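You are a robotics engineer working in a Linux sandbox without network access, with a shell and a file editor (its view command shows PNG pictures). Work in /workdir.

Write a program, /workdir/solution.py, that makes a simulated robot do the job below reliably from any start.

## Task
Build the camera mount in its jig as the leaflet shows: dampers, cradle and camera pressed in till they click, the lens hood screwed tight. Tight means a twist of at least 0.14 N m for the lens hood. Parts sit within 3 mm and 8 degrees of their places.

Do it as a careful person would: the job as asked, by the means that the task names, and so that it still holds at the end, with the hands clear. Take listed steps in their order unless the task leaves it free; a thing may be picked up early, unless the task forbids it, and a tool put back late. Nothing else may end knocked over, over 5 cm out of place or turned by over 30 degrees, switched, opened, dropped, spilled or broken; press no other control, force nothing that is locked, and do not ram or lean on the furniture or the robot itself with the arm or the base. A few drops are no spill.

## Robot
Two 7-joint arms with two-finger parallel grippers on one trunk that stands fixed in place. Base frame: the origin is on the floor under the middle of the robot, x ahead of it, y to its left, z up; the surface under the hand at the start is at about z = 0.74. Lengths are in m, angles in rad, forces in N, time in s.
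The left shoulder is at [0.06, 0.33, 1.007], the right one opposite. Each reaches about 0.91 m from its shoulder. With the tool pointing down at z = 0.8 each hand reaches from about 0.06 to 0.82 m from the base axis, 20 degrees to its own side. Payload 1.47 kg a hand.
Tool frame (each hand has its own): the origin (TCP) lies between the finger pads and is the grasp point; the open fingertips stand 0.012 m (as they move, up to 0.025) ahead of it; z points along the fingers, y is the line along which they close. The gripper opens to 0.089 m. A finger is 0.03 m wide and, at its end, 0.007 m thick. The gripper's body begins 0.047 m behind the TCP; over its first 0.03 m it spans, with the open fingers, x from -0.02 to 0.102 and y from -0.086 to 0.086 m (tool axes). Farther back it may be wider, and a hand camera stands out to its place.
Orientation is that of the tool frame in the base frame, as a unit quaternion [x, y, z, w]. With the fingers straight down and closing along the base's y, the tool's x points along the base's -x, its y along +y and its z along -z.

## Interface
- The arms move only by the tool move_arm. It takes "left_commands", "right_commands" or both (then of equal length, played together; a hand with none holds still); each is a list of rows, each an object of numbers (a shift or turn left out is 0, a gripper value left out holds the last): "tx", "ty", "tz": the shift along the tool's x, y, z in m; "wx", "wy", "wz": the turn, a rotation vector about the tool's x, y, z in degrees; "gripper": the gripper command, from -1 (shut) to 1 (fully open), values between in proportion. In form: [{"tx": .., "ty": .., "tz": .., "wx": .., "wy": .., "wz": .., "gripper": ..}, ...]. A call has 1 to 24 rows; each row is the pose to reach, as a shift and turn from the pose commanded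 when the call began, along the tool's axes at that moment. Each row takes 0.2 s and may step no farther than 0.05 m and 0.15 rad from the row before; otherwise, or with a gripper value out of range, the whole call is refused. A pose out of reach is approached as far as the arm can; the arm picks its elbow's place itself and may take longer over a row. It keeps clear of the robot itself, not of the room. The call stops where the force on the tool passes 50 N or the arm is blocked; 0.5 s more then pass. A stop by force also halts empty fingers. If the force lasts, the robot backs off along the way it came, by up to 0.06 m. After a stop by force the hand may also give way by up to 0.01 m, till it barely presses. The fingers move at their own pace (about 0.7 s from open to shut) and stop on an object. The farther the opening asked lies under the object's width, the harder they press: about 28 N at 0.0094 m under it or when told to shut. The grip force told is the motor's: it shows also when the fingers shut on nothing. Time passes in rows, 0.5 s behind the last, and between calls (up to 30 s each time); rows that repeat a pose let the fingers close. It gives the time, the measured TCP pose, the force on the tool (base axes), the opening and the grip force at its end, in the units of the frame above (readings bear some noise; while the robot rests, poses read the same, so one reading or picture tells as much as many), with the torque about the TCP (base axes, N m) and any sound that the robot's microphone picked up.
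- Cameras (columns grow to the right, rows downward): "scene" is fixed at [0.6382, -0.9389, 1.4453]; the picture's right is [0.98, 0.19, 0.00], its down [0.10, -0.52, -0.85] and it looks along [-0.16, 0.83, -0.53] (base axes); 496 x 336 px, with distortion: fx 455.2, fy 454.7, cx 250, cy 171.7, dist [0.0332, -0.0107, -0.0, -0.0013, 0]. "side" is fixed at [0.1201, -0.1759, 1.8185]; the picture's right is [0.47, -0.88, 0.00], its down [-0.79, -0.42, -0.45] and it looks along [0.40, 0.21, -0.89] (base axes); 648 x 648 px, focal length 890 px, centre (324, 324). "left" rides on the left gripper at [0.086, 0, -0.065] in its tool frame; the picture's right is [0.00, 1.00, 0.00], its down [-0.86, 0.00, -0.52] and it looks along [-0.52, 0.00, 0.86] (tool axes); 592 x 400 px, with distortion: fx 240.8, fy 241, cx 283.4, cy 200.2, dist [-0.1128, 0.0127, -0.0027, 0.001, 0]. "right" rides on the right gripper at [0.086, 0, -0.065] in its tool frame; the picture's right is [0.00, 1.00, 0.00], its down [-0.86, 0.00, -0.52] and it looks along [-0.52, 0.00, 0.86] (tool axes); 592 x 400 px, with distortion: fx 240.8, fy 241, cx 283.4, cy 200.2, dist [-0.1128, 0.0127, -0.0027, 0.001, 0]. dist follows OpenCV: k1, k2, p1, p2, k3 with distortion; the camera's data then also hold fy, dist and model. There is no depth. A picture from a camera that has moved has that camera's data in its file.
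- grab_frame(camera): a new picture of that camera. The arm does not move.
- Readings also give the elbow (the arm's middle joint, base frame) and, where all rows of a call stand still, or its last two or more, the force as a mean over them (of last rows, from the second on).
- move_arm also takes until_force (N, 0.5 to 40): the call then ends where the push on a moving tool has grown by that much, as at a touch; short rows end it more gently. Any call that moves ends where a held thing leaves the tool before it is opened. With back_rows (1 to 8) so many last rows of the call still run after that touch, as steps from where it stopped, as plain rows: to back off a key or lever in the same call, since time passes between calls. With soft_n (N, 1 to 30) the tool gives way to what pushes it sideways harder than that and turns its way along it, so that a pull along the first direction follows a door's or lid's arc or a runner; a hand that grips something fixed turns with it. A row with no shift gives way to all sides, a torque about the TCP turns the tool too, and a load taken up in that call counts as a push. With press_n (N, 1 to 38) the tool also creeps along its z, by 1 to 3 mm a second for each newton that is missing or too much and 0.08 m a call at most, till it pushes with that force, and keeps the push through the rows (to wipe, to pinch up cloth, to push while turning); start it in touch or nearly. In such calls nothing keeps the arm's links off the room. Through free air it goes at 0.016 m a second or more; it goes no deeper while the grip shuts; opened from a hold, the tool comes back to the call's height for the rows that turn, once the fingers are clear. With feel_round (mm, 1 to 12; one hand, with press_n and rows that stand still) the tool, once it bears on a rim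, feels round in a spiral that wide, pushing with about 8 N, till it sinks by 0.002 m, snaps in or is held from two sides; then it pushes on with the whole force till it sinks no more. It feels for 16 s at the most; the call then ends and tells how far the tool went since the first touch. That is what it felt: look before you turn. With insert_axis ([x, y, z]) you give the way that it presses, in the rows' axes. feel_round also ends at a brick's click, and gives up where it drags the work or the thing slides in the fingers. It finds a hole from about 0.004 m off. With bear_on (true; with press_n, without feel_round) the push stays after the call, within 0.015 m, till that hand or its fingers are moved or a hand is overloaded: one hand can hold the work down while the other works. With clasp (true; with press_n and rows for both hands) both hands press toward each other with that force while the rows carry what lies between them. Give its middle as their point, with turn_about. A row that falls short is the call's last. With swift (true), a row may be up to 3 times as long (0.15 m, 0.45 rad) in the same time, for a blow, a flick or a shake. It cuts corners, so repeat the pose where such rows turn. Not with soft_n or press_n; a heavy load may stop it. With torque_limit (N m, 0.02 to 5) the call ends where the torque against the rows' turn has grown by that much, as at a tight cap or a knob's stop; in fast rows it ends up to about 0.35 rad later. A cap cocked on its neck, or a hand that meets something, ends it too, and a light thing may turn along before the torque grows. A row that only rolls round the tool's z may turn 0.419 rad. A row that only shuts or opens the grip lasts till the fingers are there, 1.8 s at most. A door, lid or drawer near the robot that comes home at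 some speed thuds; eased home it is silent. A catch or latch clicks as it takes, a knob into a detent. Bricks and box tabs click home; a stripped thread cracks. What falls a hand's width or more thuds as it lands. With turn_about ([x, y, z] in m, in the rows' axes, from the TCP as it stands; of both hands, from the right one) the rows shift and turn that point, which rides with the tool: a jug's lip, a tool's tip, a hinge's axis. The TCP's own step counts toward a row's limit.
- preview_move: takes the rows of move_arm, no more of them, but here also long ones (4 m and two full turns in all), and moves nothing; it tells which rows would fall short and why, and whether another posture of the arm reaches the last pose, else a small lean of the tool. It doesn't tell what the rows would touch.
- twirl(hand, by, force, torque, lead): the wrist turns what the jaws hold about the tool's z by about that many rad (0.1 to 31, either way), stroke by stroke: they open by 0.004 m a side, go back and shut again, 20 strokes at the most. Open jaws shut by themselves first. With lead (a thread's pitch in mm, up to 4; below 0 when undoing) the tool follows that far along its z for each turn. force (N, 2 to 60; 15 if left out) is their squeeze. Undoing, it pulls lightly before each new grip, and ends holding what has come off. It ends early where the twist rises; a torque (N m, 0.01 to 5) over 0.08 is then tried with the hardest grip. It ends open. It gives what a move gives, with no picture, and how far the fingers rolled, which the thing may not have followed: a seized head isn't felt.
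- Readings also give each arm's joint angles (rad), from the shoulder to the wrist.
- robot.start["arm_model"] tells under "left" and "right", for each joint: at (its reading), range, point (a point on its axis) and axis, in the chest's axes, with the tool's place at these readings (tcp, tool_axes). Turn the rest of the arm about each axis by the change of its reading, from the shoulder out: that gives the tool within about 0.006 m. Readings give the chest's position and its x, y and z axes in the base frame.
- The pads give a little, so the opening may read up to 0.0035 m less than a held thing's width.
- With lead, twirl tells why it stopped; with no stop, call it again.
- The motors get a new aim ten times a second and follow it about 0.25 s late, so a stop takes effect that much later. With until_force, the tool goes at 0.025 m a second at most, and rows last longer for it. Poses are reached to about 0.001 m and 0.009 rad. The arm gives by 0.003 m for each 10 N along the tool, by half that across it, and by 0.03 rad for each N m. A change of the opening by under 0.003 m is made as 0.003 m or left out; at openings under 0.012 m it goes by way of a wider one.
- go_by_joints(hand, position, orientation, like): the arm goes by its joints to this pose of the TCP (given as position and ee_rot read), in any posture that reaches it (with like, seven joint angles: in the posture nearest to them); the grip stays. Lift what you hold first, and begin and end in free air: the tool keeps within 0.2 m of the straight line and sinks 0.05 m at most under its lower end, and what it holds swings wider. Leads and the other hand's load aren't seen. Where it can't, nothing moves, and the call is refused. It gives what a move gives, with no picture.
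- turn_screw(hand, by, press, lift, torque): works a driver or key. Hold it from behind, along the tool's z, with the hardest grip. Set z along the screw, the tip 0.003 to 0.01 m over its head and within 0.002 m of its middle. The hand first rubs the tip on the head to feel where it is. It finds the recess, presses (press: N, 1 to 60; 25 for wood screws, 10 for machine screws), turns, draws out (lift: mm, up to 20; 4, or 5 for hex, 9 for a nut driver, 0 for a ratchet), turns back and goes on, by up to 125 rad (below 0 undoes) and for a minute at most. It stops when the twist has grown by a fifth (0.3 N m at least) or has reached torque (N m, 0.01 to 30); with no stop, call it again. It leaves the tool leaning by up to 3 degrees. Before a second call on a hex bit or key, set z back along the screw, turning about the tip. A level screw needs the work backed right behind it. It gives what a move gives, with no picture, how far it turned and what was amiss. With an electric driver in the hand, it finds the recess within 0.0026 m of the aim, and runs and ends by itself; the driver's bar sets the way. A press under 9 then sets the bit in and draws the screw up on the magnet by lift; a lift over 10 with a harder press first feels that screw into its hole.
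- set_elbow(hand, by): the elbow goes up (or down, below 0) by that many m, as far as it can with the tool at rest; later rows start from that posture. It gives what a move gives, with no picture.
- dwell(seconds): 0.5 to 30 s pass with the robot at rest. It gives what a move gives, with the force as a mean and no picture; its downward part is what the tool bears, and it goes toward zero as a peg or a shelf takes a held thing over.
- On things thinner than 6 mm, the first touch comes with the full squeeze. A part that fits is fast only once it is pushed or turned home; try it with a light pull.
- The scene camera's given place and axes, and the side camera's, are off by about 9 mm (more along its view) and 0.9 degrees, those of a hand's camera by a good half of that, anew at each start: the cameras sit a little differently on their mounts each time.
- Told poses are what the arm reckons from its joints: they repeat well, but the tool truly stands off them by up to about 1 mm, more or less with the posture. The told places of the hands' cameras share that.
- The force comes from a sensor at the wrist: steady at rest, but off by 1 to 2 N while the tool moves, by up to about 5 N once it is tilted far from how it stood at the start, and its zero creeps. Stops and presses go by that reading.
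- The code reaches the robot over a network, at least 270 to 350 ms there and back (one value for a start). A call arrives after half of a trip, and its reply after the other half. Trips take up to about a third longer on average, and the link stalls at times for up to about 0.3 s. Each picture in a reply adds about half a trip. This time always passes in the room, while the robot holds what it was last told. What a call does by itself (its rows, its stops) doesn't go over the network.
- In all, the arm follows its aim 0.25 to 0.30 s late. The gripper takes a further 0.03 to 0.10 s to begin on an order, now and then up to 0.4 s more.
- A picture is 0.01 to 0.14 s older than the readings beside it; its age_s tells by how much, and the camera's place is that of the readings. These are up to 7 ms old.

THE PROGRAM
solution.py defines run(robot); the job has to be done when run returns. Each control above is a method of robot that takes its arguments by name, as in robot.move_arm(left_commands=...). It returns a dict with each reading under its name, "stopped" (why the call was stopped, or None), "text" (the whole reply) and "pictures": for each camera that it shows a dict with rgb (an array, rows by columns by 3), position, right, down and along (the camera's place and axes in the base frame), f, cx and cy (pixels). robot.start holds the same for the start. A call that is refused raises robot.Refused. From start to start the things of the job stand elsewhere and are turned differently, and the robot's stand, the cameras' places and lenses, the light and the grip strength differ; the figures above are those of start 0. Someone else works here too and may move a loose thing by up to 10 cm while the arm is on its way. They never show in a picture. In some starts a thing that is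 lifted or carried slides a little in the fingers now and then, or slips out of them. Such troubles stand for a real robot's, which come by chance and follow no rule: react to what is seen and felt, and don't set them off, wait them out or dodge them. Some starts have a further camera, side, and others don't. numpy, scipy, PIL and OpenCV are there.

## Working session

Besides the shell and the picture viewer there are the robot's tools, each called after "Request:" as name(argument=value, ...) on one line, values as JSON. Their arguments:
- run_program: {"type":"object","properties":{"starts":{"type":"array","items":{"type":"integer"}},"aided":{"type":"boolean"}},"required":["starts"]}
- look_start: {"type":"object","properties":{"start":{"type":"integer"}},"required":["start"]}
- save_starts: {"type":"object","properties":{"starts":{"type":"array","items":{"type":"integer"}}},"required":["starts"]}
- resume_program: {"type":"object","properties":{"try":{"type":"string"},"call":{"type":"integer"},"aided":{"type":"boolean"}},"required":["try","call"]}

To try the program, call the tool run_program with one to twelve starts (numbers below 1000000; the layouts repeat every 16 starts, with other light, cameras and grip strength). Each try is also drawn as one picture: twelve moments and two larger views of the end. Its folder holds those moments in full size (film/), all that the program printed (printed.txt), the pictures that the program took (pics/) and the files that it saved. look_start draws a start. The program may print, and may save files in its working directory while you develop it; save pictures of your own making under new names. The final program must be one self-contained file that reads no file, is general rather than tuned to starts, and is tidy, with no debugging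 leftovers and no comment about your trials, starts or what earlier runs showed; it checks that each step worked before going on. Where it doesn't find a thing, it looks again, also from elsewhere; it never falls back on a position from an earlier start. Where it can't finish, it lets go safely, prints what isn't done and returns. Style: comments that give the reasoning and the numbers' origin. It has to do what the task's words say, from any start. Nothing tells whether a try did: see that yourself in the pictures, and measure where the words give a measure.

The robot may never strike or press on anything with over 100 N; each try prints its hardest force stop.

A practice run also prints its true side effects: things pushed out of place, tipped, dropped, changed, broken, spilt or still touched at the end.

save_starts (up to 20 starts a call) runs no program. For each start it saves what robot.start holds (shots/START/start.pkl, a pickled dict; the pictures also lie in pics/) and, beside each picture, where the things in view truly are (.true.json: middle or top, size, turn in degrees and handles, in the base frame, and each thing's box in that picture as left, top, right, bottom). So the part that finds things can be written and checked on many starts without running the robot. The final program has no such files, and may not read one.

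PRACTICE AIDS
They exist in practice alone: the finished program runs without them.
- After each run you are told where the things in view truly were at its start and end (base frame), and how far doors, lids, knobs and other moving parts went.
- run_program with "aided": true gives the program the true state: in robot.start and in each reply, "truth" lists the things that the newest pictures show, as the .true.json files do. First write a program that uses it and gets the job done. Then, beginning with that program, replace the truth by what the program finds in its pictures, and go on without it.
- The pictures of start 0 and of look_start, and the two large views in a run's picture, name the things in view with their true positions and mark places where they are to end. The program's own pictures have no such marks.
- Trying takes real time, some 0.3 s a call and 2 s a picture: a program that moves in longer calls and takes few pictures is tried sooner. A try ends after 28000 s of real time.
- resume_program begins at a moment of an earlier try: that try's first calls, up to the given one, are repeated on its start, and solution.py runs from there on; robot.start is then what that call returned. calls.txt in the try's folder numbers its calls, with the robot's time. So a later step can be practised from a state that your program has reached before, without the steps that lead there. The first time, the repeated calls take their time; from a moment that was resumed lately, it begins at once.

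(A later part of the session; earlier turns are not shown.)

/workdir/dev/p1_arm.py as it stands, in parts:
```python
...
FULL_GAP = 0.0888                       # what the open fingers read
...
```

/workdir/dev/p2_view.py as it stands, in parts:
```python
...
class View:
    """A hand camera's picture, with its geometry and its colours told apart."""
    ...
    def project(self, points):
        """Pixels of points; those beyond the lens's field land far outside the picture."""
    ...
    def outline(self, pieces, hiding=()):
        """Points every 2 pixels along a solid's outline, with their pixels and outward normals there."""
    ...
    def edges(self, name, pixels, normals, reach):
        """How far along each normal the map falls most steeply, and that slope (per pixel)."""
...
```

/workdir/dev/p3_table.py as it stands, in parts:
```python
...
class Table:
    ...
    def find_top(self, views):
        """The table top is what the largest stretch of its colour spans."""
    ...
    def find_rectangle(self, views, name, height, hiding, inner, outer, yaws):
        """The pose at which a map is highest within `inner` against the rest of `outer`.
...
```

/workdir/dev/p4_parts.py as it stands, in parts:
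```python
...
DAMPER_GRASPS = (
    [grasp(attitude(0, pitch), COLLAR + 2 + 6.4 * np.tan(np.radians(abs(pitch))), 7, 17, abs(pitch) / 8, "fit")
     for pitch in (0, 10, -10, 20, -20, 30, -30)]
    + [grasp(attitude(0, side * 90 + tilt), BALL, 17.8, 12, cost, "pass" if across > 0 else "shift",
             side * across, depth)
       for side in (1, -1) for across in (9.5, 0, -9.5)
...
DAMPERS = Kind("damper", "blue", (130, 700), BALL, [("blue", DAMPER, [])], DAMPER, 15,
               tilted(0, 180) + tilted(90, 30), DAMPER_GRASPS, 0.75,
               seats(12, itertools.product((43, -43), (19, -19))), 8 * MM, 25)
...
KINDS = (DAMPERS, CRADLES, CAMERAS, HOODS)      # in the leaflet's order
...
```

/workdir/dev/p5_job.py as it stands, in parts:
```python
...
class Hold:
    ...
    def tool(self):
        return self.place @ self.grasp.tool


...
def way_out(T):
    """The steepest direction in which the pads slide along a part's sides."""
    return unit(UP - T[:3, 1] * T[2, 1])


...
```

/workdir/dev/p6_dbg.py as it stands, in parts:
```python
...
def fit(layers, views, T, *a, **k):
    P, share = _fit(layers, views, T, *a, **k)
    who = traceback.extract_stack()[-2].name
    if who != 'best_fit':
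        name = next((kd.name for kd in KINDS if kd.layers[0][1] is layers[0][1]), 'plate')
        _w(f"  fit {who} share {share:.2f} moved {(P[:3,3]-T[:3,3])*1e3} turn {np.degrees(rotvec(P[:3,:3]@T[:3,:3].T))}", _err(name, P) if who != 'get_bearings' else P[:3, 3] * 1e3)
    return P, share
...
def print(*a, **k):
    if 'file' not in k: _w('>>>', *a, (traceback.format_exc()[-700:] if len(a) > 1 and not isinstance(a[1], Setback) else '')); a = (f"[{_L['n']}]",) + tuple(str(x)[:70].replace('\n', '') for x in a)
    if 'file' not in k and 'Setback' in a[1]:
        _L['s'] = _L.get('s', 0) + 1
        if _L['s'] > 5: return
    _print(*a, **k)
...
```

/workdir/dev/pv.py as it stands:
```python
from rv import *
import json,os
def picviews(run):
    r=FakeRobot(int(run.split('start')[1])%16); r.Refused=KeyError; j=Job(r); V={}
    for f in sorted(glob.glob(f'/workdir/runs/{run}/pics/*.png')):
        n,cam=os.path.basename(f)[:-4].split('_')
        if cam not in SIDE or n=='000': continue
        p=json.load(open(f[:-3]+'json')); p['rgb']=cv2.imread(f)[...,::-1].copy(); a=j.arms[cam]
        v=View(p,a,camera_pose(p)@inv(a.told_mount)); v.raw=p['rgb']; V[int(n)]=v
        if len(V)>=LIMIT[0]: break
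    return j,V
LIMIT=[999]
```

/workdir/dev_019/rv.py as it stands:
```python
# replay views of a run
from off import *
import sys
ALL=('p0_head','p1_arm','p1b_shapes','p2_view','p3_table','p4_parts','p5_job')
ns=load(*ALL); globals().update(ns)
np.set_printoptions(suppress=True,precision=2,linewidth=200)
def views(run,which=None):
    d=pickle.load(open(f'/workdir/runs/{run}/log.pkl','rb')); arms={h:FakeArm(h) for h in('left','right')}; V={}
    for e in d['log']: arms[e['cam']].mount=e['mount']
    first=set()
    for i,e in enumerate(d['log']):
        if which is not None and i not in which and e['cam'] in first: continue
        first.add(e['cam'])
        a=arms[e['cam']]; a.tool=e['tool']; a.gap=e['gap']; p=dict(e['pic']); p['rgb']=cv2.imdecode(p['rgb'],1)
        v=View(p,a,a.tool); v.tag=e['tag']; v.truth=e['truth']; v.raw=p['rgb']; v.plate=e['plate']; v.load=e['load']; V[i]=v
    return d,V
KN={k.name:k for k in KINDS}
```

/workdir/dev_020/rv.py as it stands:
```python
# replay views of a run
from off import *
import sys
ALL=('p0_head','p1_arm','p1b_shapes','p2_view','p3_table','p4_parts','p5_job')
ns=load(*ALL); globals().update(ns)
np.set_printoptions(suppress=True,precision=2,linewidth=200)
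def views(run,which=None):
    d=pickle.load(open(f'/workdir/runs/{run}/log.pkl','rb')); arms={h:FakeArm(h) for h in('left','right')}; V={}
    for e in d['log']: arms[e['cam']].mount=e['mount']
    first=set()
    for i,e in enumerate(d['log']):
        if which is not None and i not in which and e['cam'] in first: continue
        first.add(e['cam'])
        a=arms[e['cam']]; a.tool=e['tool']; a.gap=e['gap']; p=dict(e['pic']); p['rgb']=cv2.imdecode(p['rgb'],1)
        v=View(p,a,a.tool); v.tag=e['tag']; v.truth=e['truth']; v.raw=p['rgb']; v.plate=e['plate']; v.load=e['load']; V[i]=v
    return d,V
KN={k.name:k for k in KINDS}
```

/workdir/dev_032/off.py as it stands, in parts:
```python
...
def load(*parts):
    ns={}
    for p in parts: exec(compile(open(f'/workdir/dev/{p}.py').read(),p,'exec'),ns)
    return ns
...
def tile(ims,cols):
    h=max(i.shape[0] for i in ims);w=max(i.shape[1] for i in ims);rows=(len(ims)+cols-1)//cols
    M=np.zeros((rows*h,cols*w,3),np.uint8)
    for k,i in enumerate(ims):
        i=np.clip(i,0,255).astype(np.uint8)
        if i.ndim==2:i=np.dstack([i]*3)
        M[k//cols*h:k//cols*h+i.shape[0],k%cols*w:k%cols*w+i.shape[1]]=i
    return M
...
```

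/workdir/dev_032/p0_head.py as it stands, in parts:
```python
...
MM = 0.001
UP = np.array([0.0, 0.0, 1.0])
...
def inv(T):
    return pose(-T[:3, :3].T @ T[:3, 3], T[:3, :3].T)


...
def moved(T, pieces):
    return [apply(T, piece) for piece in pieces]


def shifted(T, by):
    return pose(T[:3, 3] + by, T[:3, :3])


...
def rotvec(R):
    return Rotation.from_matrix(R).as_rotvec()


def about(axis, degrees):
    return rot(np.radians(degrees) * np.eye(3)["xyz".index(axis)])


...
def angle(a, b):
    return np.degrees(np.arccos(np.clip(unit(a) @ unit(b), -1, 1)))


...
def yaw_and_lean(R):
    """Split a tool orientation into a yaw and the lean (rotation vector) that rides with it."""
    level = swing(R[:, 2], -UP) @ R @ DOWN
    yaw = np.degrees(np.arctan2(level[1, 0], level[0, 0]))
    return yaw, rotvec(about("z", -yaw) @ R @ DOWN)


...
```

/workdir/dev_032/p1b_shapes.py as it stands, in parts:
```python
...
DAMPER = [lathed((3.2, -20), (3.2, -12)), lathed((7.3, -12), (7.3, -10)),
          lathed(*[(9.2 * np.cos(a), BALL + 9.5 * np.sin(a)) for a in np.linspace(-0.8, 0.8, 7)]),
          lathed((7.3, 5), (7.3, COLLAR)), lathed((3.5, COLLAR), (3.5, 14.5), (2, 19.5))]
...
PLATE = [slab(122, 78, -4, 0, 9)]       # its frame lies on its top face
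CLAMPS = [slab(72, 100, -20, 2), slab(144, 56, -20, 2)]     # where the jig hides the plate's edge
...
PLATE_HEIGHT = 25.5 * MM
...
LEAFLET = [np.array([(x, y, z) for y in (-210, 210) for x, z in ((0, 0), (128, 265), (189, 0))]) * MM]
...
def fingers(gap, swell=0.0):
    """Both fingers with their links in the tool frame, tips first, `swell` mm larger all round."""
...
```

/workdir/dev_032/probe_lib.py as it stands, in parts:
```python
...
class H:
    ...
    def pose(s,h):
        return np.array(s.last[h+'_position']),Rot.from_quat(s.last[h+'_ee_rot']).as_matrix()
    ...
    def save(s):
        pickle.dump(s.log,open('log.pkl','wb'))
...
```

```bash
cd /workdir/dev; cat off.py | head -50; cat > t24.py <<'E'
from pv import *
LIMIT[0]=52
j,V=picviews('039_start4008')
print(list(V))
t=j.table; views=[V[n] for n in (5,8,10,13,17,19,22,24)]
for v in V.values(): v.gap=FULL_GAP
t.find_top(views)
leaflet = t.find_rectangle(views, "pale", 0, [], (0, 0.08, 0.21), (-0.02, 0.04, 0.235), range(-45, 46, 3))
j.leaflet, share = fit([("pale", LEAFLET, [])], views, leaflet, (15, 15, 0.01, 0.01, 0.01, 4), reach=12)
plate = t.find_rectangle(views, "dark", PLATE_HEIGHT, moved(j.leaflet, LEAFLET),(-0.061, 0.061, 0.039), (-0.069, 0.069, 0.047), range(0, 180, 5))
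cv=[V[n] for n in (28,31,33,36,38)]
for reach, hiding in ((36, []), (8, CLAMPS)):
    plate, share = fit([("dark", PLATE, hiding)], cv, plate, (10, 10, 10, 0.01, 0.01, 5), reach=reach, calibrate=True)
print(plate[:3,3]*1e3, share)
arm=j.arms['right']
pickle.dump(dict(mount=arm.mount,plate=plate,leaflet=j.leaflet),open('s4008.pkl','wb'))
for n in (195,199,206,208):
    T=V[n].tool; print(n,T[:3,3]*1e3,yaw_and_lean(T[:3,:3])[0],np.degrees(yaw_and_lean(T[:3,:3])[1]))
for gi in (1,2):
  g=DAMPER_GRASPS[gi]; place=inv(g.tool); print('grasp',gi)
  for n in (206,208):
    view=V[n]; view.gap=0.007; view.fingers=moved(view.tool,fingers(0.007,0.7))
    P,share=None,0
    for swung, slid in itertools.product((0, 6, -6, 14, -14), (0, 3, 6, 10)):
        guess = shifted(view.tool @ pose(rotation=about("y", swung)) @ place, -way_out(view.tool) * slid * MM)
        spread = (0.4, 0.3, 0.8, 0.1, 0.7, 0.1) if P is None else (0.8, 0.3, 2, 0.1, 3, 0.1)
        tried = fit(DAMPERS.layers, [view], guess, spread, view.tool[:3, :3], 4)
        D=inv(view.tool@place)@tried[0]
        print('  ',n,swung,slid,round(tried[1],2),D[:3,3]*1e3,np.degrees(rotvec(D[:3,:3])))
        if P is None or tried[1] > share + 0.1: P, share = tried
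        if share > 0.9 * .75: break
    place=inv(view.tool)@P; print(n,'->',share,P[:3,3]*1e3,P[:3,2])
E
python t24.py
```

```text
# offline helpers: load the parts of the solution as one namespace
import pickle,glob,numpy as np
def load(*parts):
    ns={}
    for p in parts: exec(compile(open(f'/workdir/dev/{p}.py').read(),p,'exec'),ns)
    return ns
class FakeRobot:
    def __init__(s,n=0): s.start=pickle.load(open(f'/workdir/shots/{n}/start.pkl','rb'))
import cv2
_a=np.radians(31.13); NOM=np.array([[0,-np.cos(_a),-np.sin(_a),0.0862],[1,0,0,0],[0,-np.sin(_a),np.cos(_a),-0.0651],[0,0,0,1]])
class FakeArm:
    def __init__(s,name): s.name=name; s.mount=NOM.copy(); s.table_colour=None
def logs(pat='/workdir/runs/01[123]_start*/log.pkl'):
    return sorted(glob.glob(pat),key=lambda f:int(f.split('start')[1].split('/')[0]))
def read(f,View):
    d=pickle.load(open(f,'rb')); arms={h:FakeArm(h) for h in('left','right')}; V=[]
    for e in d['log']:
        a=arms[e['cam']]; a.tool=e['tool']; a.gap=e['gap']; p=dict(e['pic']); p['rgb']=cv2.imdecode(p['rgb'],1)
        v=View(p,a,a.tool); v.tag=e['tag']; v.truth=e['truth']; v.raw=p['rgb']; V.append(v)
    return d['things'],arms,V
def save(img,path='/tmp/a.png'): cv2.imwrite(path,np.clip(img,0,255).astype(np.uint8)[...,::-1] if img.ndim==3 else np.clip(img,0,255).astype(np.uint8))
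def tile(ims,cols):
    h=max(i.shape[0] for i in ims);w=max(i.shape[1] for i in ims);rows=(len(ims)+cols-1)//cols
    M=np.zeros((rows*h,cols*w,3),np.uint8)
    for k,i in enumerate(ims):
        i=np.clip(i,0,255).astype(np.uint8)
        if i.ndim==2:i=np.dstack([i]*3)
        M[k//cols*h:k//cols*h+i.shape[0],k%cols*w:k%cols*w+i.shape[1]]=i
    return M
class Plot:
    def __init__(s,xl,yl,title='',n=560,grid=(.2,.2)):
        s.xl,s.yl,s.n=xl,yl,n; s.im=np.full((n,n,3),255,np.uint8)
        for x in np.arange(np.ceil(xl[0]/grid[0])*grid[0],xl[1],grid[0]):
            u=int(s.uv(x,0)[0]); s.im[:,u.__index__()%n]=225; cv2.putText(s.im,f'{x:.2g}' if abs(x)>1e-9 else '0',(u,n-3),0,.3,(0,0,0))
        for y in np.arange(np.ceil(yl[0]/grid[1])*grid[1],yl[1],grid[1]):
            v=int(s.uv(0,y)[1]); s.im[v%n]=225; cv2.putText(s.im,f'{y:.2g}' if abs(y)>1e-9 else '0',(0,v),0,.3,(0,0,0))
        cv2.putText(s.im,title,(40,14),0,.45,(0,0,0))
    def uv(s,x,y): return (np.asarray(x)-s.xl[0])/(s.xl[1]-s.xl[0])*s.n,(s.yl[1]-np.asarray(y))/(s.yl[1]-s.yl[0])*s.n
    def pts(s,x,y,c):
        u,v=s.uv(x,y); ok=(u>=0)&(u<s.n)&(v>=0)&(v<s.n); c=np.asarray(c)
        s.im[v[ok].astype(int),u[ok].astype(int)]=c[ok] if c.ndim==2 else c
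def overlay(v,layers,T,scale=5,half=45,centre=None,col=(255,255,0)):
    u=np.round(v.project(T[:3,3] if centre is None else centre))
    im=cv2.resize(cv2.getRectSubPix(v.raw,(2*half+1,2*half+1),tuple(map(float,u))),None,fx=scale,fy=scale,interpolation=cv2.INTER_CUBIC)
    ap=lambda p:p@T[:3,:3].T+T[:3,3]
    for name,pieces,hiding in layers:
        P,px,n=v.outline([ap(p) for p in pieces],[ap(p) for p in hiding])
        for q in (px-u+half+0.5)*scale-0.5: cv2.circle(im,tuple(np.round(q).astype(int).tolist()),1,col,-1)
    return im
[5, 8, 10, 13, 17, 19, 22, 24, 28, 31, 33, 36, 38, 45, 51, 53, 56, 61, 68, 70, 73, 75, 79, 82, 89, 92, 107, 109, 112, 114, 118, 122, 128, 130, 145, 147, 149, 151, 155, 158, 166, 168, 185, 187, 189, 191, 195, 199, 206, 208, 230, 232]
[ 629.16 -109.13  766.16] 0.9468845760980592
195 [745.11 -25.67 834.1 ] -148.2621125249398 [-0.16 10.04  0.  ]
199 [744.7  -24.64 797.44] -148.241539977091 [ 0.32 10.    0.  ]
206 [644.16 -64.12 851.82] -179.24022670328634 [ 0.31 10.41  0.  ]
208 [647.4  -63.14 821.08] -179.69021244570942 [0.19 2.2  0.  ]
grasp 1
   206 0 0 0.64 [0.56 1.42 0.73] [ 0.03 -0.32 -0.  ]
   206 0 3 0.0 [ 0.02  0.   -3.  ] [0. 0. 0.]
   206 0 6 0.67 [ 1.7   1.31 -3.03] [ 0.02 -4.01  0.  ]
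   206 0 10 0.0 [  0.07   0.   -10.  ] [0. 0. 0.]
   206 6 0 0.0 [-3.58  0.    0.64] [-0.  6. -0.]
   206 6 3 0.0 [-3.56  0.   -2.36] [-0.  6. -0.]
   206 6 6 0.0 [-3.54  0.   -5.36] [-0.  6. -0.]
   206 6 10 0.0 [-3.51  0.   -9.36] [-0.  6. -0.]
   206 -6 0 0.0 [ 3.63  0.   -0.26] [ 0. -6. -0.]
   206 -6 3 0.0 [ 3.65  0.   -3.26] [ 0. -6. -0.]
   206 -6 6 0.0 [ 3.67  0.   -6.26] [ 0. -6. -0.]
   206 -6 10 0.0 [  3.7    0.   -10.26] [ 0. -6. -0.]
   206 14 0 0.0 [-8.21  0.    2.06] [-0. 14. -0.]
   206 14 3 0.0 [-8.19  0.   -0.94] [-0. 14. -0.]
   206 14 6 0.0 [-8.17  0.   -3.94] [-0. 14. -0.]
   206 14 10 0.0 [-8.14  0.   -7.94] [-0. 14. -0.]
   206 -14 0 0.0 [ 8.47  0.   -0.01] [  0. -14.  -0.]
   206 -14 3 0.0 [ 8.49  0.   -3.01] [  0. -14.  -0.]
   206 -14 6 0.0 [ 8.51  0.   -6.01] [  0. -14.  -0.]
   206 -14 10 0.0 [  8.54   0.   -10.01] [  0. -14.  -0.]
206 -> 0.6363636363636364 [648.15 -65.67 818.11] [-0.    0.01  1.  ]
   208 0 0 0.67 [-0.2   0.19 -0.42] [ 0. -0. -0.]
   208 0 3 0.7 [ 0.16  0.16 -1.94] [ 0.   -1.49  0.  ]
   208 0 6 0.7 [ 0.5   0.14 -3.05] [ 0.   -2.34  0.  ]
   208 0 10 0.0 [-1.41 -0.   -9.9 ] [0. 0. 0.]
   208 6 0 0.0 [-3.5   0.    0.59] [-0.  6. -0.]
   208 6 3 0.0 [-3.93 -0.   -2.38] [-0.  6. -0.]
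   208 6 6 0.0 [-4.35 -0.   -5.35] [-0.  6. -0.]
   208 6 10 0.0 [-4.92 -0.   -9.31] [-0.  6. -0.]
   208 -6 0 0.0 [ 3.55 -0.   -0.22] [ 0. -6.  0.]
   208 -6 3 0.0 [ 3.12 -0.   -3.19] [ 0. -6.  0.]
   208 -6 6 0.0 [ 2.7  -0.   -6.16] [ 0. -6.  0.]
   208 -6 10 0.0 [  2.13  -0.   -10.12] [ 0. -6.  0.]
   208 14 0 0.0 [-8.04  0.    1.95] [-0.   14.   -0.01]
   208 14 3 0.0 [-8.47 -0.   -1.02] [-0.   14.   -0.01]
   208 14 6 0.0 [-8.89 -0.   -3.99] [-0.   14.   -0.01]
   208 14 10 0.0 [-9.45 -0.   -7.95] [-0.   14.   -0.01]
   208 -14 0 0.0 [8.28 0.   0.05] [  0.   -14.     0.01]
   208 -14 3 0.0 [ 7.85 -0.   -2.92] [  0.   -14.     0.01]
   208 -14 6 0.0 [ 7.43 -0.   -5.89] [  0.   -14.     0.01]
   208 -14 10 0.0 [ 6.86 -0.   -9.85] [  0.   -14.     0.01]
208 -> 0.6666666666666666 [646.67 -64.86 786.7 ] [0.14 0.   0.99]
grasp 2
   206 0 0 0.0 [0. 0. 0.] [0. 0. 0.]
   206 0 3 0.0 [ 1.05 -0.   -2.81] [0. 0. 0.]
   206 0 6 0.0 [ 2.09 -0.   -5.62] [0. 0. 0.]
   206 0 10 0.0 [ 3.49  0.   -9.37] [0. 0. 0.]
   206 6 0 0.0 [-3.63  0.   -0.26] [-0.  6. -0.]
   206 6 3 0.0 [-2.58  0.   -3.07] [-0.  6. -0.]
   206 6 6 0.0 [-1.53  0.   -5.88] [-0.  6. -0.]
   206 6 10 0.0 [-0.14 -0.   -9.63] [-0.  6. -0.]
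   206 -6 0 0.75 [3.32 0.86 4.96] [  0.01 -10.83   0.  ]
206 -> 0.75 [647.33 -65.11 821.51] [-0.17  0.    0.99]
   208 0 0 0.0 [0. 0. 0.] [0. 0. 0.]
   208 0 3 0.0 [ 0.07 -0.   -3.  ] [0. 0. 0.]
   208 0 6 0.0 [ 0.14 -0.   -6.  ] [0. 0. 0.]
   208 0 10 0.0 [  0.24  -0.   -10.  ] [0. 0. 0.]
   208 6 0 0.78 [-2.31 -0.25  5.96] [ 0.01  6.66 -0.  ]
208 -> 0.7777777777777778 [648.37 -63.82 796.65] [-0.14  0.    0.99]
```

Request:
save_starts(starts=[4008])

```text
shots/4008: start.pkl, pics/000_scene.true.json, pics/000_right.true.json, pics/000_left.true.json, pics/000_side.true.json
```

```bash
cd /workdir/dev; sed -i "s/r=FakeRobot(int(run.split('start')\[1\])%16)/n=int(run.split('start')[1]); r=FakeRobot(n if os.path.exists(f'\/workdir\/shots\/{n}') else n%16)/" pv.py; sed -i 's/for gi in (1,2)/for gi in (1,)/; s/        print(.  .,n,swung/        if tried[1]: print("  ",n,swung/' t24.py; ls ../shots/4008; python t24.py; cd ..; grep -n "see_load\|PICK\|PRESSED\|CONTACT" runs/040_start4008/trace.txt | cut -c1-190 | head -40
```

```text
pics
start.pkl
[5, 8, 10, 13, 17, 19, 22, 24, 28, 31, 33, 36, 38, 45, 51, 53, 56, 61, 68, 70, 73, 75, 79, 82, 89, 92, 107, 109, 112, 114, 118, 122, 128, 130, 145, 147, 149, 151, 155, 158, 166, 168, 185, 187, 189, 191, 195, 199, 206, 208, 230, 232]
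[ 629.12 -109.1   765.96] 0.94655704008222
195 [744.25 -25.75 833.73] -148.40994202288277 [-0.26 10.04 -0.  ]
199 [743.85 -24.73 797.06] -148.38937316090036 [ 0.23 10.01  0.  ]
206 [643.39 -63.76 851.44] -179.38781828751146 [ 0.21 10.42 -0.  ]
208 [646.59 -62.76 820.82] -179.84264805462445 [0.11 2.21 0.  ]
grasp 1
   206 0 3 0.6 [ 0.97  1.31 -1.25] [ 0.02 -1.95 -0.  ]
   206 0 6 0.64 [ 1.55  1.45 -3.01] [ 0.03 -3.07  0.  ]
   206 6 0 0.78 [-0.98  0.89  7.82] [-0.    7.71 -0.  ]
206 -> 0.7777777777777778 [648.87 -64.69 824.83] [-0.14  0.    0.99]
   208 0 6 0.8 [ 0.92 -0.26  2.15] [ 0.03  8.51 -0.  ]
208 -> 0.8 [647.28 -63.44 795.85] [-0.15  0.    0.99]
68:[  58  121.1] PICK right damper grasp 0 fit cost 5.7 roll 52 lean 0
82:[  69  139.4]    view 24 see_load<insert<mount
83:[  69  139.4]   fit see_load share 0.73 moved [ 0.4 -1.1 -0.3] turn [-0.4  1.2  0. ] damper at [ 647.5 -151.   816.9] tilt 1.2 ERR [-0.5  2.   1.9] truetilt 3
85:[  71  141.6]    view 25 see_load<insert<mount
86:[  71  141.6]   fit see_load share 0.75 moved [ 0.2 -0.1  0.4] turn [ 0.2 -0.7 -0. ] damper at [ 648.9 -150.8  792.4] tilt 0.6 ERR [0.9 1.2 2.4] truetilt 3
88:[  72  145.6] CONTACT damper [ 1.  -0.3  2.4]
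94:[  77  154.2] PRESSED damper True 0.8 [ 1.2 -1.4  0.8]
108:[  88  168.4] PICK right damper grasp 0 fit cost 5.8 roll 36 lean 0
124:[ 101  190.3]    view 32 see_load<insert<mount
125:[ 101  190.3]   fit see_load share 0.93 moved [-0.4 -0.8  0.6] turn [-0.2  0.5 -0. ] damper at [ 609.5 -151.9  817.4] tilt 0.7 ERR [0.5 2.1 2.4] truetilt 2
127:[ 103  192.6]    view 33 see_load<insert<mount
128:[ 103  192.6]   fit see_load share 0.86 moved [-0.   0.1 -0. ] turn [-0.3  1.  -0. ] damper at [ 609.6 -150.1  791.7] tilt 0.7 ERR [0.6 1.9 2.7] truetilt 2
133:[ 106  198.7] CONTACT damper [ 0.9 -0.1  3.2]
139:[ 111  207.5] PRESSED damper True 1.9 [ 1.6 -0.8  2. ]
153:[ 122  222.2] PICK right damper grasp 0 fit cost 4.3 roll 51 lean 0
167:[ 133  240.5]    view 40 see_load<insert<mount
168:[ 133  240.5]   fit see_load share 0.67 moved [ 0.3 -1.3  0.8] turn [-0.3  0.5 -0. ] damper at [610.3 -66.  818.9] tilt 0.7 ERR [0.3 2.  2.9] truetilt 3
169:[ 133  240.5]   fit see_load share 0.62 moved [-0.2 -1.5  1.5] turn [-2.6  4.6 -0. ] damper at [609.8 -66.2 816.6] tilt 5.4 ERR [-0.2  1.8  0.6] truetilt 3
170:[ 133  240.5]   fit see_load share 0.67 moved [-0.6 -1.7  3.1] turn [-3.2  5.6 -0. ] damper at [609.4 -66.4 815.3] tilt 6.4 ERR [-0.6  1.6 -0.7] truetilt 3
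171:[ 133  240.5]   fit see_load share 0.00 moved [0. 0. 0.] turn [0. 0. 0.] damper at [610.1 -64.7 808.1] tilt 0.4 ERR [ 0.1  3.3 -7.9] truetilt 3
172:[ 133  240.5]   fit see_load share 0.71 moved [-0.7 -1.8  4. ] turn [-3.6  6.4 -0.1] damper at [612.5 -64.8 822.4] tilt 1.4 ERR [2.5 3.2 6.4] truetilt 3
173:[ 133  240.5]   fit see_load share 0.00 moved [0. 0. 0.] turn [0. 0. 0.] damper at [613.1 -63.  815.3] tilt 6.0 ERR [ 3.1  5.  -0.7] truetilt 3
174:[ 133  240.5]   fit see_load share 0.00 moved [0. 0. 0.] turn [0. 0. 0.] damper at [613.1 -63.  812.3] tilt 6.0 ERR [ 3.1  5.  -3.7] truetilt 3
175:[ 133  240.5]   fit see_load share 0.00 moved [0. 0. 0.] turn [0. 0. 0.] damper at [613.1 -63.  808.3] tilt 6.0 ERR [ 3.1  5.  -7.7] truetilt 3
176:[ 133  240.5]   fit see_load share 0.00 moved [0. 0. 0.] turn [0. 0. 0.] damper at [607.  -66.4 818.3] tilt 6.0 ERR [-3.   1.6  2.3] truetilt 3
177:[ 133  240.5]   fit see_load share 0.75 moved [ 0.8 -0.9 -3.8] turn [-1.5  2.5 -0. ] damper at [607.8 -67.4 811.5] tilt 9.0 ERR [-2.2  0.6 -4.5] truetilt 3
178:[ 133  240.5]   fit see_load share 0.75 moved [ 0.3 -1.1 -1.9] turn [-1.8  3.2 -0. ] damper at [607.3 -67.6 810.4] tilt 9.7 ERR [-2.7  0.4 -5.6] truetilt 3
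179:[ 133  240.5]   fit see_load share 0.71 moved [-0.2 -1.4  1.2] turn [-2.   3.6 -0. ] damper at [606.8 -67.8 809.5] tilt 10.2 ERR [-3.2  0.2 -6.5] truetilt 3
180:[ 133  240.5]   fit see_load share 0.00 moved [0. 0. 0.] turn [0. 0. 0.] damper at [617.1 -60.7 819.1] tilt 14.0 ERR [7.1 7.3 3.1] truetilt 3
181:[ 133  240.5]   fit see_load share 0.00 moved [0. 0. 0.] turn [0. 0. 0.] damper at [617.1 -60.7 816.1] tilt 14.0 ERR [7.1 7.3 0.1] truetilt 3
182:[ 133  240.5]   fit see_load share 0.00 moved [0. 0. 0.] turn [0. 0. 0.] damper at [617.2 -60.7 813.1] tilt 14.0 ERR [ 7.2  7.3 -2.9] truetilt 3
183:[ 133  240.5]   fit see_load share 0.00 moved [0. 0. 0.] turn [0. 0. 0.] damper at [617.2 -60.7 809.1] tilt 14.0 ERR [ 7.2  7.3 -6.9] truetilt 3
184:[ 133  240.5]   fit see_load share 0.00 moved [0. 0. 0.] turn [0. 0. 0.] damper at [602.9 -68.7 819.1] tilt 14.0 ERR [-7.1 -0.7  3.1] truetilt 3
185:[ 133  240.5]   fit see_load share 0.00 moved [0. 0. 0.] turn [0. 0. 0.] damper at [602.9 -68.7 816.1] tilt 14.0 ERR [-7.1 -0.7  0.1] truetilt 3
186:[ 133  240.5]   fit see_load share 0.00 moved [0. 0. 0.] turn [0. 0. 0.] damper at [602.9 -68.7 813.1] tilt 14.0 ERR [-7.1 -0.7 -2.9] truetilt 3
187:[ 133  240.5]   fit see_load share 0.00 moved [0. 0. 0.] turn [0. 0. 0.] damper at [603.  -68.7 809.1] tilt 14.0 ERR [-7.  -0.7 -6.9] truetilt 3
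189:[ 135  243.0]    view 41 see_load<insert<mount
190:[ 135  243.0]   fit see_load share 0.73 moved [ 0.2  0.3 -0.7] turn [-0.9  1.7  0. ] damper at [610.8 -63.3 791.7] tilt 1.6 ERR [0.8 1.7 2.7] truetilt 2
195:[ 138  249.1] CONTACT damper [-0.1 -0.2  2.4]
201:[ 143  257.7] PRESSED damper True 0.7 [ 2.  -0.5  0.7]
```

```bash
cd /workdir/dev; cat > t25.py <<'E'
from rv import *
import os
out=[]
for f in sorted(glob.glob('/workdir/runs/*/log.pkl')):
    run=f.split('/')[-2]
    if int(run[:3])<18: continue
    try: d=pickle.load(open(f,'rb'))
    except Exception as e: print(run,e); continue
    if not d['log'] or 'load' not in d['log'][0]: continue
    tc={}
    for i,e in enumerate(d['log']):
        if e['cam'] not in tc: tc[e['cam']]=np.median(cv2.imdecode(e['pic']['rgb'],1)[:240].reshape(-1,3)+1.,axis=0)
        if e['tag'].startswith('see_load') and e['load']:
            first=not d['log'][i-1]['tag'].startswith('see_load')
            out.append(dict(run=run,i=i,e=e,first=first,tc=tc[e['cam']],prev=d['log'][i-1] if first else None))
pickle.dump(out,open('/tmp/inhand.pkl','wb'))
import collections
print(collections.Counter((o['run'][:3],bool(o['e']['truth'])) for o in out))
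print(collections.Counter((o['e']['load'][0],bool(o['e']['truth'])) for o in out))
o=next(o for o in out if o['e']['truth']); print(o['e']['truth'][0])
E
python t25.py
```

```text
Counter({('020', True): 172, ('034', False): 170, ('021', True): 168, ('025', True): 168, ('033', False): 168, ('038', False): 168, ('023', True): 154, ('030', True): 153, ('029', True): 148, ('026', True): 143, ('019', True): 115, ('028', True): 93, ('035', True): 70, ('027', True): 64, ('031', True): 62, ('032', True): 42, ('037', True): 28, ('040', True): 14})
Counter({('damper', True): 956, ('damper', False): 288, ('cradle', True): 226, ('camera', True): 220, ('lens hood', True): 192, ('camera', False): 74, ('cradle', False): 72, ('lens hood', False): 72})
{'name': 'rubber damper', 'centre': [0.655, 0.236, 0.76], 'size': [0.019, 0.019, 0.04], 'yaw': 63.0, 'tilt': 0, 'foot_top_z': [0.74, 0.78]}
```

```bash
cd /workdir/dev; cat > t26.py <<'E'
from rv import *
O=pickle.load(open('/tmp/inhand.pkl','rb'))
TN={"damper": "rubber damper", "cradle": "camera cradle", "camera": "mapping camera", "lens hood": "lens hood"}
rows=[]
for o in O:
    e=o['e']
    if not e['truth'] or not o['first']: continue
    name,place=e['load']; P=e['tool']@place
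    T=[t for t in e['truth'] if t['name']==TN[name]]
    if not T: continue
    t=min(T,key=lambda t:np.linalg.norm(np.array(t['centre'])-P[:3,3]))
    err=(np.array(t['centre'])-P[:3,3])*1e3
    yaw,lean=yaw_and_lean(e['tool'][:3,:3]); err=about('z',-yaw)@err*[-1,1,1]
    rows.append((name,o['run'],o['i'],np.degrees(lean[1]),*err,t['tilt'],angle(P[:3,2],UP),e['gap']*1e3))
for name in TN:
    R=[r for r in rows if r[0]==name]; A=np.array([r[3:] for r in R])
    print(name,len(R),'pitches',dict(zip(*[x.tolist() for x in np.unique(np.round(A[:,0]/2)*2,return_counts=True)])))
    print('  median',np.median(A,0),'mad',1.48*np.median(abs(A-np.median(A,0)),0),'tilts',np.bincount(A[:,4].astype(int)))
    m=np.median(A,0)
    for r,a in zip(R,A):
        if abs(a[3]-m[3])>2.5 or a[4]>=4 or abs(a[1]-m[1])>2.5: print('   ',r[1],r[2],a)
E
python t26.py
```

```text
damper 473 pitches {-10.0: 1, 0.0: 427, 10.0: 43, 20.0: 2}
  median [ 0.02 -0.44  0.02 -1.27  1.    0.24  7.1 ] mad [0.23 1.16 1.12 0.83 0.   0.14 0.3 ] tilts [113 252  84  21   3]
    019_start8 22 [10.11 -3.27  1.28 -1.23  1.    0.39  7.3 ]
    019_start8 38 [ 0.5  -2.99  0.48 -1.36  1.    0.51  6.7 ]
    019_start8 46 [20.08 -3.58  1.34 -1.64  3.    0.27  7.3 ]
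    020_start2 22 [ 0.27  2.99  0.14 -0.99  0.    0.37  6.9 ]
    020_start27 66 [ 0.02 -3.46  0.62 -1.65  4.    0.43  7.5 ]
    021_start201 22 [ 0.17 -0.46 -2.73 -1.53  4.    0.37  7.2 ]
    023_start230 22 [-0.1   2.72  0.04 -1.23  1.    0.18  7.2 ]
    023_start232 38 [ 0.34 -0.21 -0.11 -7.26  1.    0.34  4.4 ]
    023_start250 30 [ 0.38 -3.85  0.69 -2.    0.    0.48  7.2 ]
    023_start252 22 [ 0.23 -3.86  0.21 -1.36  1.    0.28  7.3 ]
    025_start291 22 [-0.14  2.17  1.15 -1.12  2.    0.23  7.3 ]
    025_start296 22 [ 0.23  2.33 -0.9  -1.63  1.    0.37  6.8 ]
    025_start299 38 [-0.12 -3.15 -0.47 -1.96  1.    0.12  7.2 ]
    026_start307 58 [ 0.12 -4.09 -0.75 -1.69  2.    0.21  7.2 ]
    026_start312 54 [ 9.96  2.09  0.91 -1.88  1.    0.25  7.  ]
    026_start312 62 [-0.14  2.21  0.43 -2.28  1.    0.26  7.  ]
    026_start312 70 [-0.17  2.59 -0.36 -1.23  1.    0.61  6.7 ]
    026_start318 50 [-0.09 -0.82 -1.15 -3.91  1.    0.17  6.8 ]
    028_start325 30 [ 0.26 -2.41  2.23 -1.39  4.    0.34  7.2 ]
    029_start310 66 [ 9.51  2.32  0.09 -2.25  0.    0.5   6.8 ]
    029_start331 84 [-0.37  2.16  1.04 -1.5   3.    0.37  7.2 ]
    035_start337 62 [ 0.11  0.63 -0.76  1.4   2.    0.16  7.2 ]
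    035_start340 61 [-0.11 -0.38 -1.07 -3.84  0.    0.15  6.7 ]
cradle 111 pitches {0.0: 106, 8.0: 4, 16.0: 1}
  median [ 0.01  0.03 -0.03 -0.97  0.    0.24 45.2 ] mad [0.24 1.45 0.86 0.86 0.   0.12 0.  ] tilts [60 46  4  1]
    020_start14 90 [  0.26   1.48   1.21 -42.2    0.     0.26  36.1 ]
    020_start6 54 [ 0.22 -2.63 -0.77 -0.87  0.    0.37 45.1 ]
    021_start4 54 [ 7.73 -0.96 -0.9  -5.6   3.    0.34 45.3 ]
    023_start227 58 [-0.12 -2.89  0.5   0.16  1.    0.15 45.2 ]
    023_start230 58 [-0.06  2.59 -0.39 -1.58  1.    0.06 45.1 ]
    023_start250 58 [-0.36 -2.86 -0.15 -3.93  1.    0.37 45.1 ]
    023_start252 68 [-0.15 -2.6  -0.73 -0.85  0.    0.15 45.2 ]
    029_start306 100 [15.83 -3.03  0.92  0.72  0.    0.18 45.2 ]
    029_start314 122 [ 0.06 -0.51 -0.21 -3.8   1.    0.07 45.2 ]
    030_start326 121 [-0.17 -3.01  0.11  1.4   1.    0.17 45.2 ]
    030_start332 146 [ 0.64  0.02 -1.26 -5.14  1.    0.64 45.3 ]
    030_start334 130 [-0.03  0.91  0.64 -4.16  1.    0.16 45.1 ]
    037_start2011 60 [-0.22 -0.37  1.07 -4.83  0.    0.39 45.3 ]
camera 103 pitches {-46.0: 1, -44.0: 1, -38.0: 1, -30.0: 9, -10.0: 1, -0.0: 67, 10.0: 11, 20.0: 9, 30.0: 3}
  median [ 0.01 -0.08  0.03 -1.37  0.    0.23 40.  ] mad [0.37 1.7  1.04 0.95 0.   0.16 0.  ] tilts [76 22  4  1]
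    020_start0 62 [-0.03  2.54  1.45 -0.26  1.    0.1  40.  ]
    020_start4 62 [19.99 -0.45 -1.01 -6.07  1.    0.03 39.9 ]
    020_start7 78 [10.28 -1.34  1.48 -4.13  1.    0.6  58.  ]
    023_start250 66 [-0.32 -2.86  0.14 -1.39  0.    0.33 40.1 ]
    023_start252 76 [-0.07 -2.82 -1.24 -1.65  0.    0.1  40.  ]
    025_start291 73 [-0.32  2.99  0.08 -1.27  0.    0.33 58.  ]
    025_start292 92 [ 9.88  0.88  0.9  -5.22  1.    0.36 40.  ]
    025_start296 62 [-0.02  1.53  0.03 -6.95  0.    0.32 40.  ]
    025_start300 76 [-0.13  2.68  0.03 -0.91  0.    0.15 39.9 ]
    028_start325 84 [-30.19  -5.24   1.47  -1.79   2.     0.25  40.  ]
    030_start327 128 [20.06  2.53 -0.03 -0.17  1.    0.1  58.4 ]
    030_start332 166 [-0.07  0.8  -0.61 -8.13  0.    0.31 40.  ]
    031_start336 164 [-30.04  -3.37   1.45  -5.54   0.     0.05  40.  ]
    031_start336 188 [ 0.16 -0.34  0.83 -9.02  1.    0.4  58.  ]
    032_start341 94 [ 0.1  -1.95  1.79  1.23  0.    0.12 40.  ]
    035_start335 90 [ 0.05  3.1   0.1  -2.31  0.    0.07 58.  ]
lens hood 96 pitches {-32.0: 6, -12.0: 2, -0.0: 80, 12.0: 1, 22.0: 6, 32.0: 1}
  median [ 0.03  0.11 -0.01 -0.88  0.    0.24 40.8 ] mad [0.25 1.45 1.02 0.93 0.   0.14 0.15] tilts [56 27  4  1  1  1  1  0  1  3  0  0  0  0  0  0  0  0  0  0  0  0  0  0  0  0  0  0  0  0  0  0  0  0  0  0  0  0  0  0  0  0  0  0  0  0  0  0  0  0  0  0  0  0  0  0  0  0  0  0  0  0  0  0  0  0
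  0  0  0  0  0  0  0  0  0  0  0  0  0  0  0  0  0  0  0  0  0  0  0  0  0  0  0  0  0  0  0  0  0  0  0  0  0  0  0  0  0  0  0  0  0  0  0  0  0  0  0  0  0  0  0  0  0  0  0  0  0  0  0  0  0  0
  0  0  0  0  0  0  0  0  0  0  0  0  0  0  0  0  0  0  0  0  0  0  0  0  0  0  0  0  0  0  0  0  0  0  0  0  0  0  0  0  0  0  0  0  0  0  0  1]
    020_start19 74 [-0.25  2.89 -1.   -0.83  0.    0.37 40.8 ]
    020_start4 70 [ 0.27 -1.7  -1.19 -2.02  9.    0.29 42.  ]
    020_start44 86 [-0.27 -1.05  0.34 -3.2   9.    0.4  41.8 ]
    020_start9 86 [-0.01  1.69 -0.94 -2.36  9.    0.26 40.8 ]
    020_start9 122 [-0.08 -1.14  0.   -0.77  5.    0.09 40.8 ]
    021_start14 90 [-0.02  1.22 -0.13 -6.19  0.    0.07 40.3 ]
    021_start206 92 [-0.1  -2.4   0.79 -4.71  0.    0.13 40.8 ]
    021_start27 92 [ 0.14 -2.87 -0.11 -0.34  0.    0.17 40.8 ]
    023_start232 82 [-0.16  1.08  0.5  -5.09  1.    0.46 40.8 ]
    025_start296 82 [ 0.53  2.68 -0.95 -1.56  1.    0.55 40.7 ]
    026_start306 168 [  0.27   1.47   0.4    0.85 179.     0.3   40.8 ]
    029_start306 168 [-12.     0.7    0.06  -1.2    4.     0.08  41.2 ]
    030_start332 210 [ 0.18 -2.   -1.72  1.72  0.    0.31 40.9 ]
    031_start341 192 [21.79 -3.75  1.82 -0.22  0.    0.21 40.8 ]
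    031_start345 208 [ 0.2   2.63  0.7  -0.46  2.    0.25 40.9 ]
    035_start335 100 [-0.21 -1.61 -0.89 -2.17  6.    0.27 40.9 ]
    035_start340 99 [-0.45 -1.82  0.68 -3.13  8.    0.45 40.8 ]
```

```bash
cd /workdir/dev; cat > t27.py <<'E'
from pv import *
LIMIT[0]=50
j,V=picviews('039_start4008'); S=pickle.load(open('s4008.pkl','rb')); arm=j.arms['right']; arm.mount=S['mount']
print(inv(arm.told_mount)@arm.mount)
ims=[]
for n,gi in ((89,0),(128,0),(166,0),(206,1),(208,1)):
    view=V[n]; view.gap=.007; view.fingers=moved(view.tool,fingers(0.007,0.7))
    P=view.tool@inv(DAMPER_GRASPS[gi].tool)
    pts,px,nor=view.outline(moved(P,DAMPER),view.fingers); off,sl=view.edges('blue',px,nor,4)
    print(n,len(pts),off,sl)
    u=np.round(view.project(P[:3,3])); half=25; scale=7
    im=cv2.resize(cv2.getRectSubPix(view.raw,(2*half+1,2*half+1),tuple(map(float,u))),None,fx=scale,fy=scale,interpolation=cv2.INTER_CUBIC)
    im=np.clip(im*1.5,0,255).astype(np.uint8)
    for pieces,hid,col in ((moved(P,DAMPER),[],(255,0,0)),(moved(P,DAMPER),view.fingers,(255,255,0)),(moved(view.tool,fingers(0.007))[:2],[],(0,255,0))):
        for q in (view.outline(pieces,hid)[1]-u+half+.5)*scale-.5: cv2.circle(im,tuple(np.round(q).astype(int).tolist()),2,col,-1)
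    ims.append(im)
save(tile(ims,5),'/workdir/tmp/a.png')
view=V[206]
for k in KINDS:
    print(k.name,[(round(np.degrees(np.arcsin(np.linalg.norm(g.tool[:2,2])))),sum(len(View.outline(view,moved(view.tool@inv(g.tool),p),moved(view.tool@inv(g.tool),h)+moved(view.tool,fingers(g.gap,.7)))[0]) for _,p,h in k.layers)) for g in k.grasps if g.use=='fit'])
E
python t27.py
```

```text
[[ 1.   -0.01  0.01  0.  ]
 [ 0.01  1.    0.01  0.01]
 [-0.01 -0.01  1.   -0.01]
 [ 0.    0.    0.    1.  ]]
89 15 [-0.79 -0.87 -0.18  0.15 -1.49 -1.24 -0.69 -0.47  1.13  1.31  1.18 -1.92 -0.86 -0.5  -0.22] [0.2  0.19 0.19 0.17 0.2  0.2  0.19 0.22 0.18 0.17 0.18 0.05 0.04 0.04 0.04]
128 15 [-0.67 -0.66 -0.16  0.16 -1.86 -1.85 -1.4  -0.96  1.41  1.15  1.58 -1.49 -1.2   0.49 -0.2 ] [0.19 0.2  0.19 0.18 0.26 0.26 0.27 0.25 0.19 0.2  0.18 0.04 0.03 0.03 0.02]
166 15 [-1.36 -1.33 -1.26 -0.31 -1.87 -1.59 -0.92 -0.54  0.65  0.35  0.14 -1.12 -0.4   0.56  0.58] [0.16 0.17 0.16 0.18 0.21 0.21 0.17 0.16 0.18 0.18 0.2  0.07 0.06 0.07 0.07]
206 11 [-3.   -2.5  -2.15 -1.78 -0.97 -0.84 -0.6   0.07  4.5  -2.48 -1.99] [ 0.18  0.18  0.17  0.17  0.18  0.17  0.18  0.18  0.08 -0.01  0.  ]
208 11 [-2.9  -2.3  -1.53 -1.09 -0.25 -0.04  0.24  0.71  4.5  -4.5  -1.87] [ 0.14  0.13  0.13  0.12  0.12  0.14  0.13  0.12  0.05 -0.01 -0.01]
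damper [(0, 15), (10, 11), (10, 21), (20, 0), (20, 29), (30, 4), (30, 37)]
cradle [(0, 170), (8, 172), (8, 166), (16, 172), (16, 157)]
camera [(0, 233), (10, 285), (10, 223), (20, 347), (20, 216), (30, 366), (30, 216), (38, 395), (38, 216), (45, 390), (45, 182), (0, 327), (10, 344), (10, 316), (20, 365), (20, 306), (30, 392), (30, 288), (38, 440), (38, 268), (45, 434), (45, 254)]
lens hood [(0, 85), (12, 88), (12, 83), (22, 85), (22, 81), (32, 84), (32, 79)]
```

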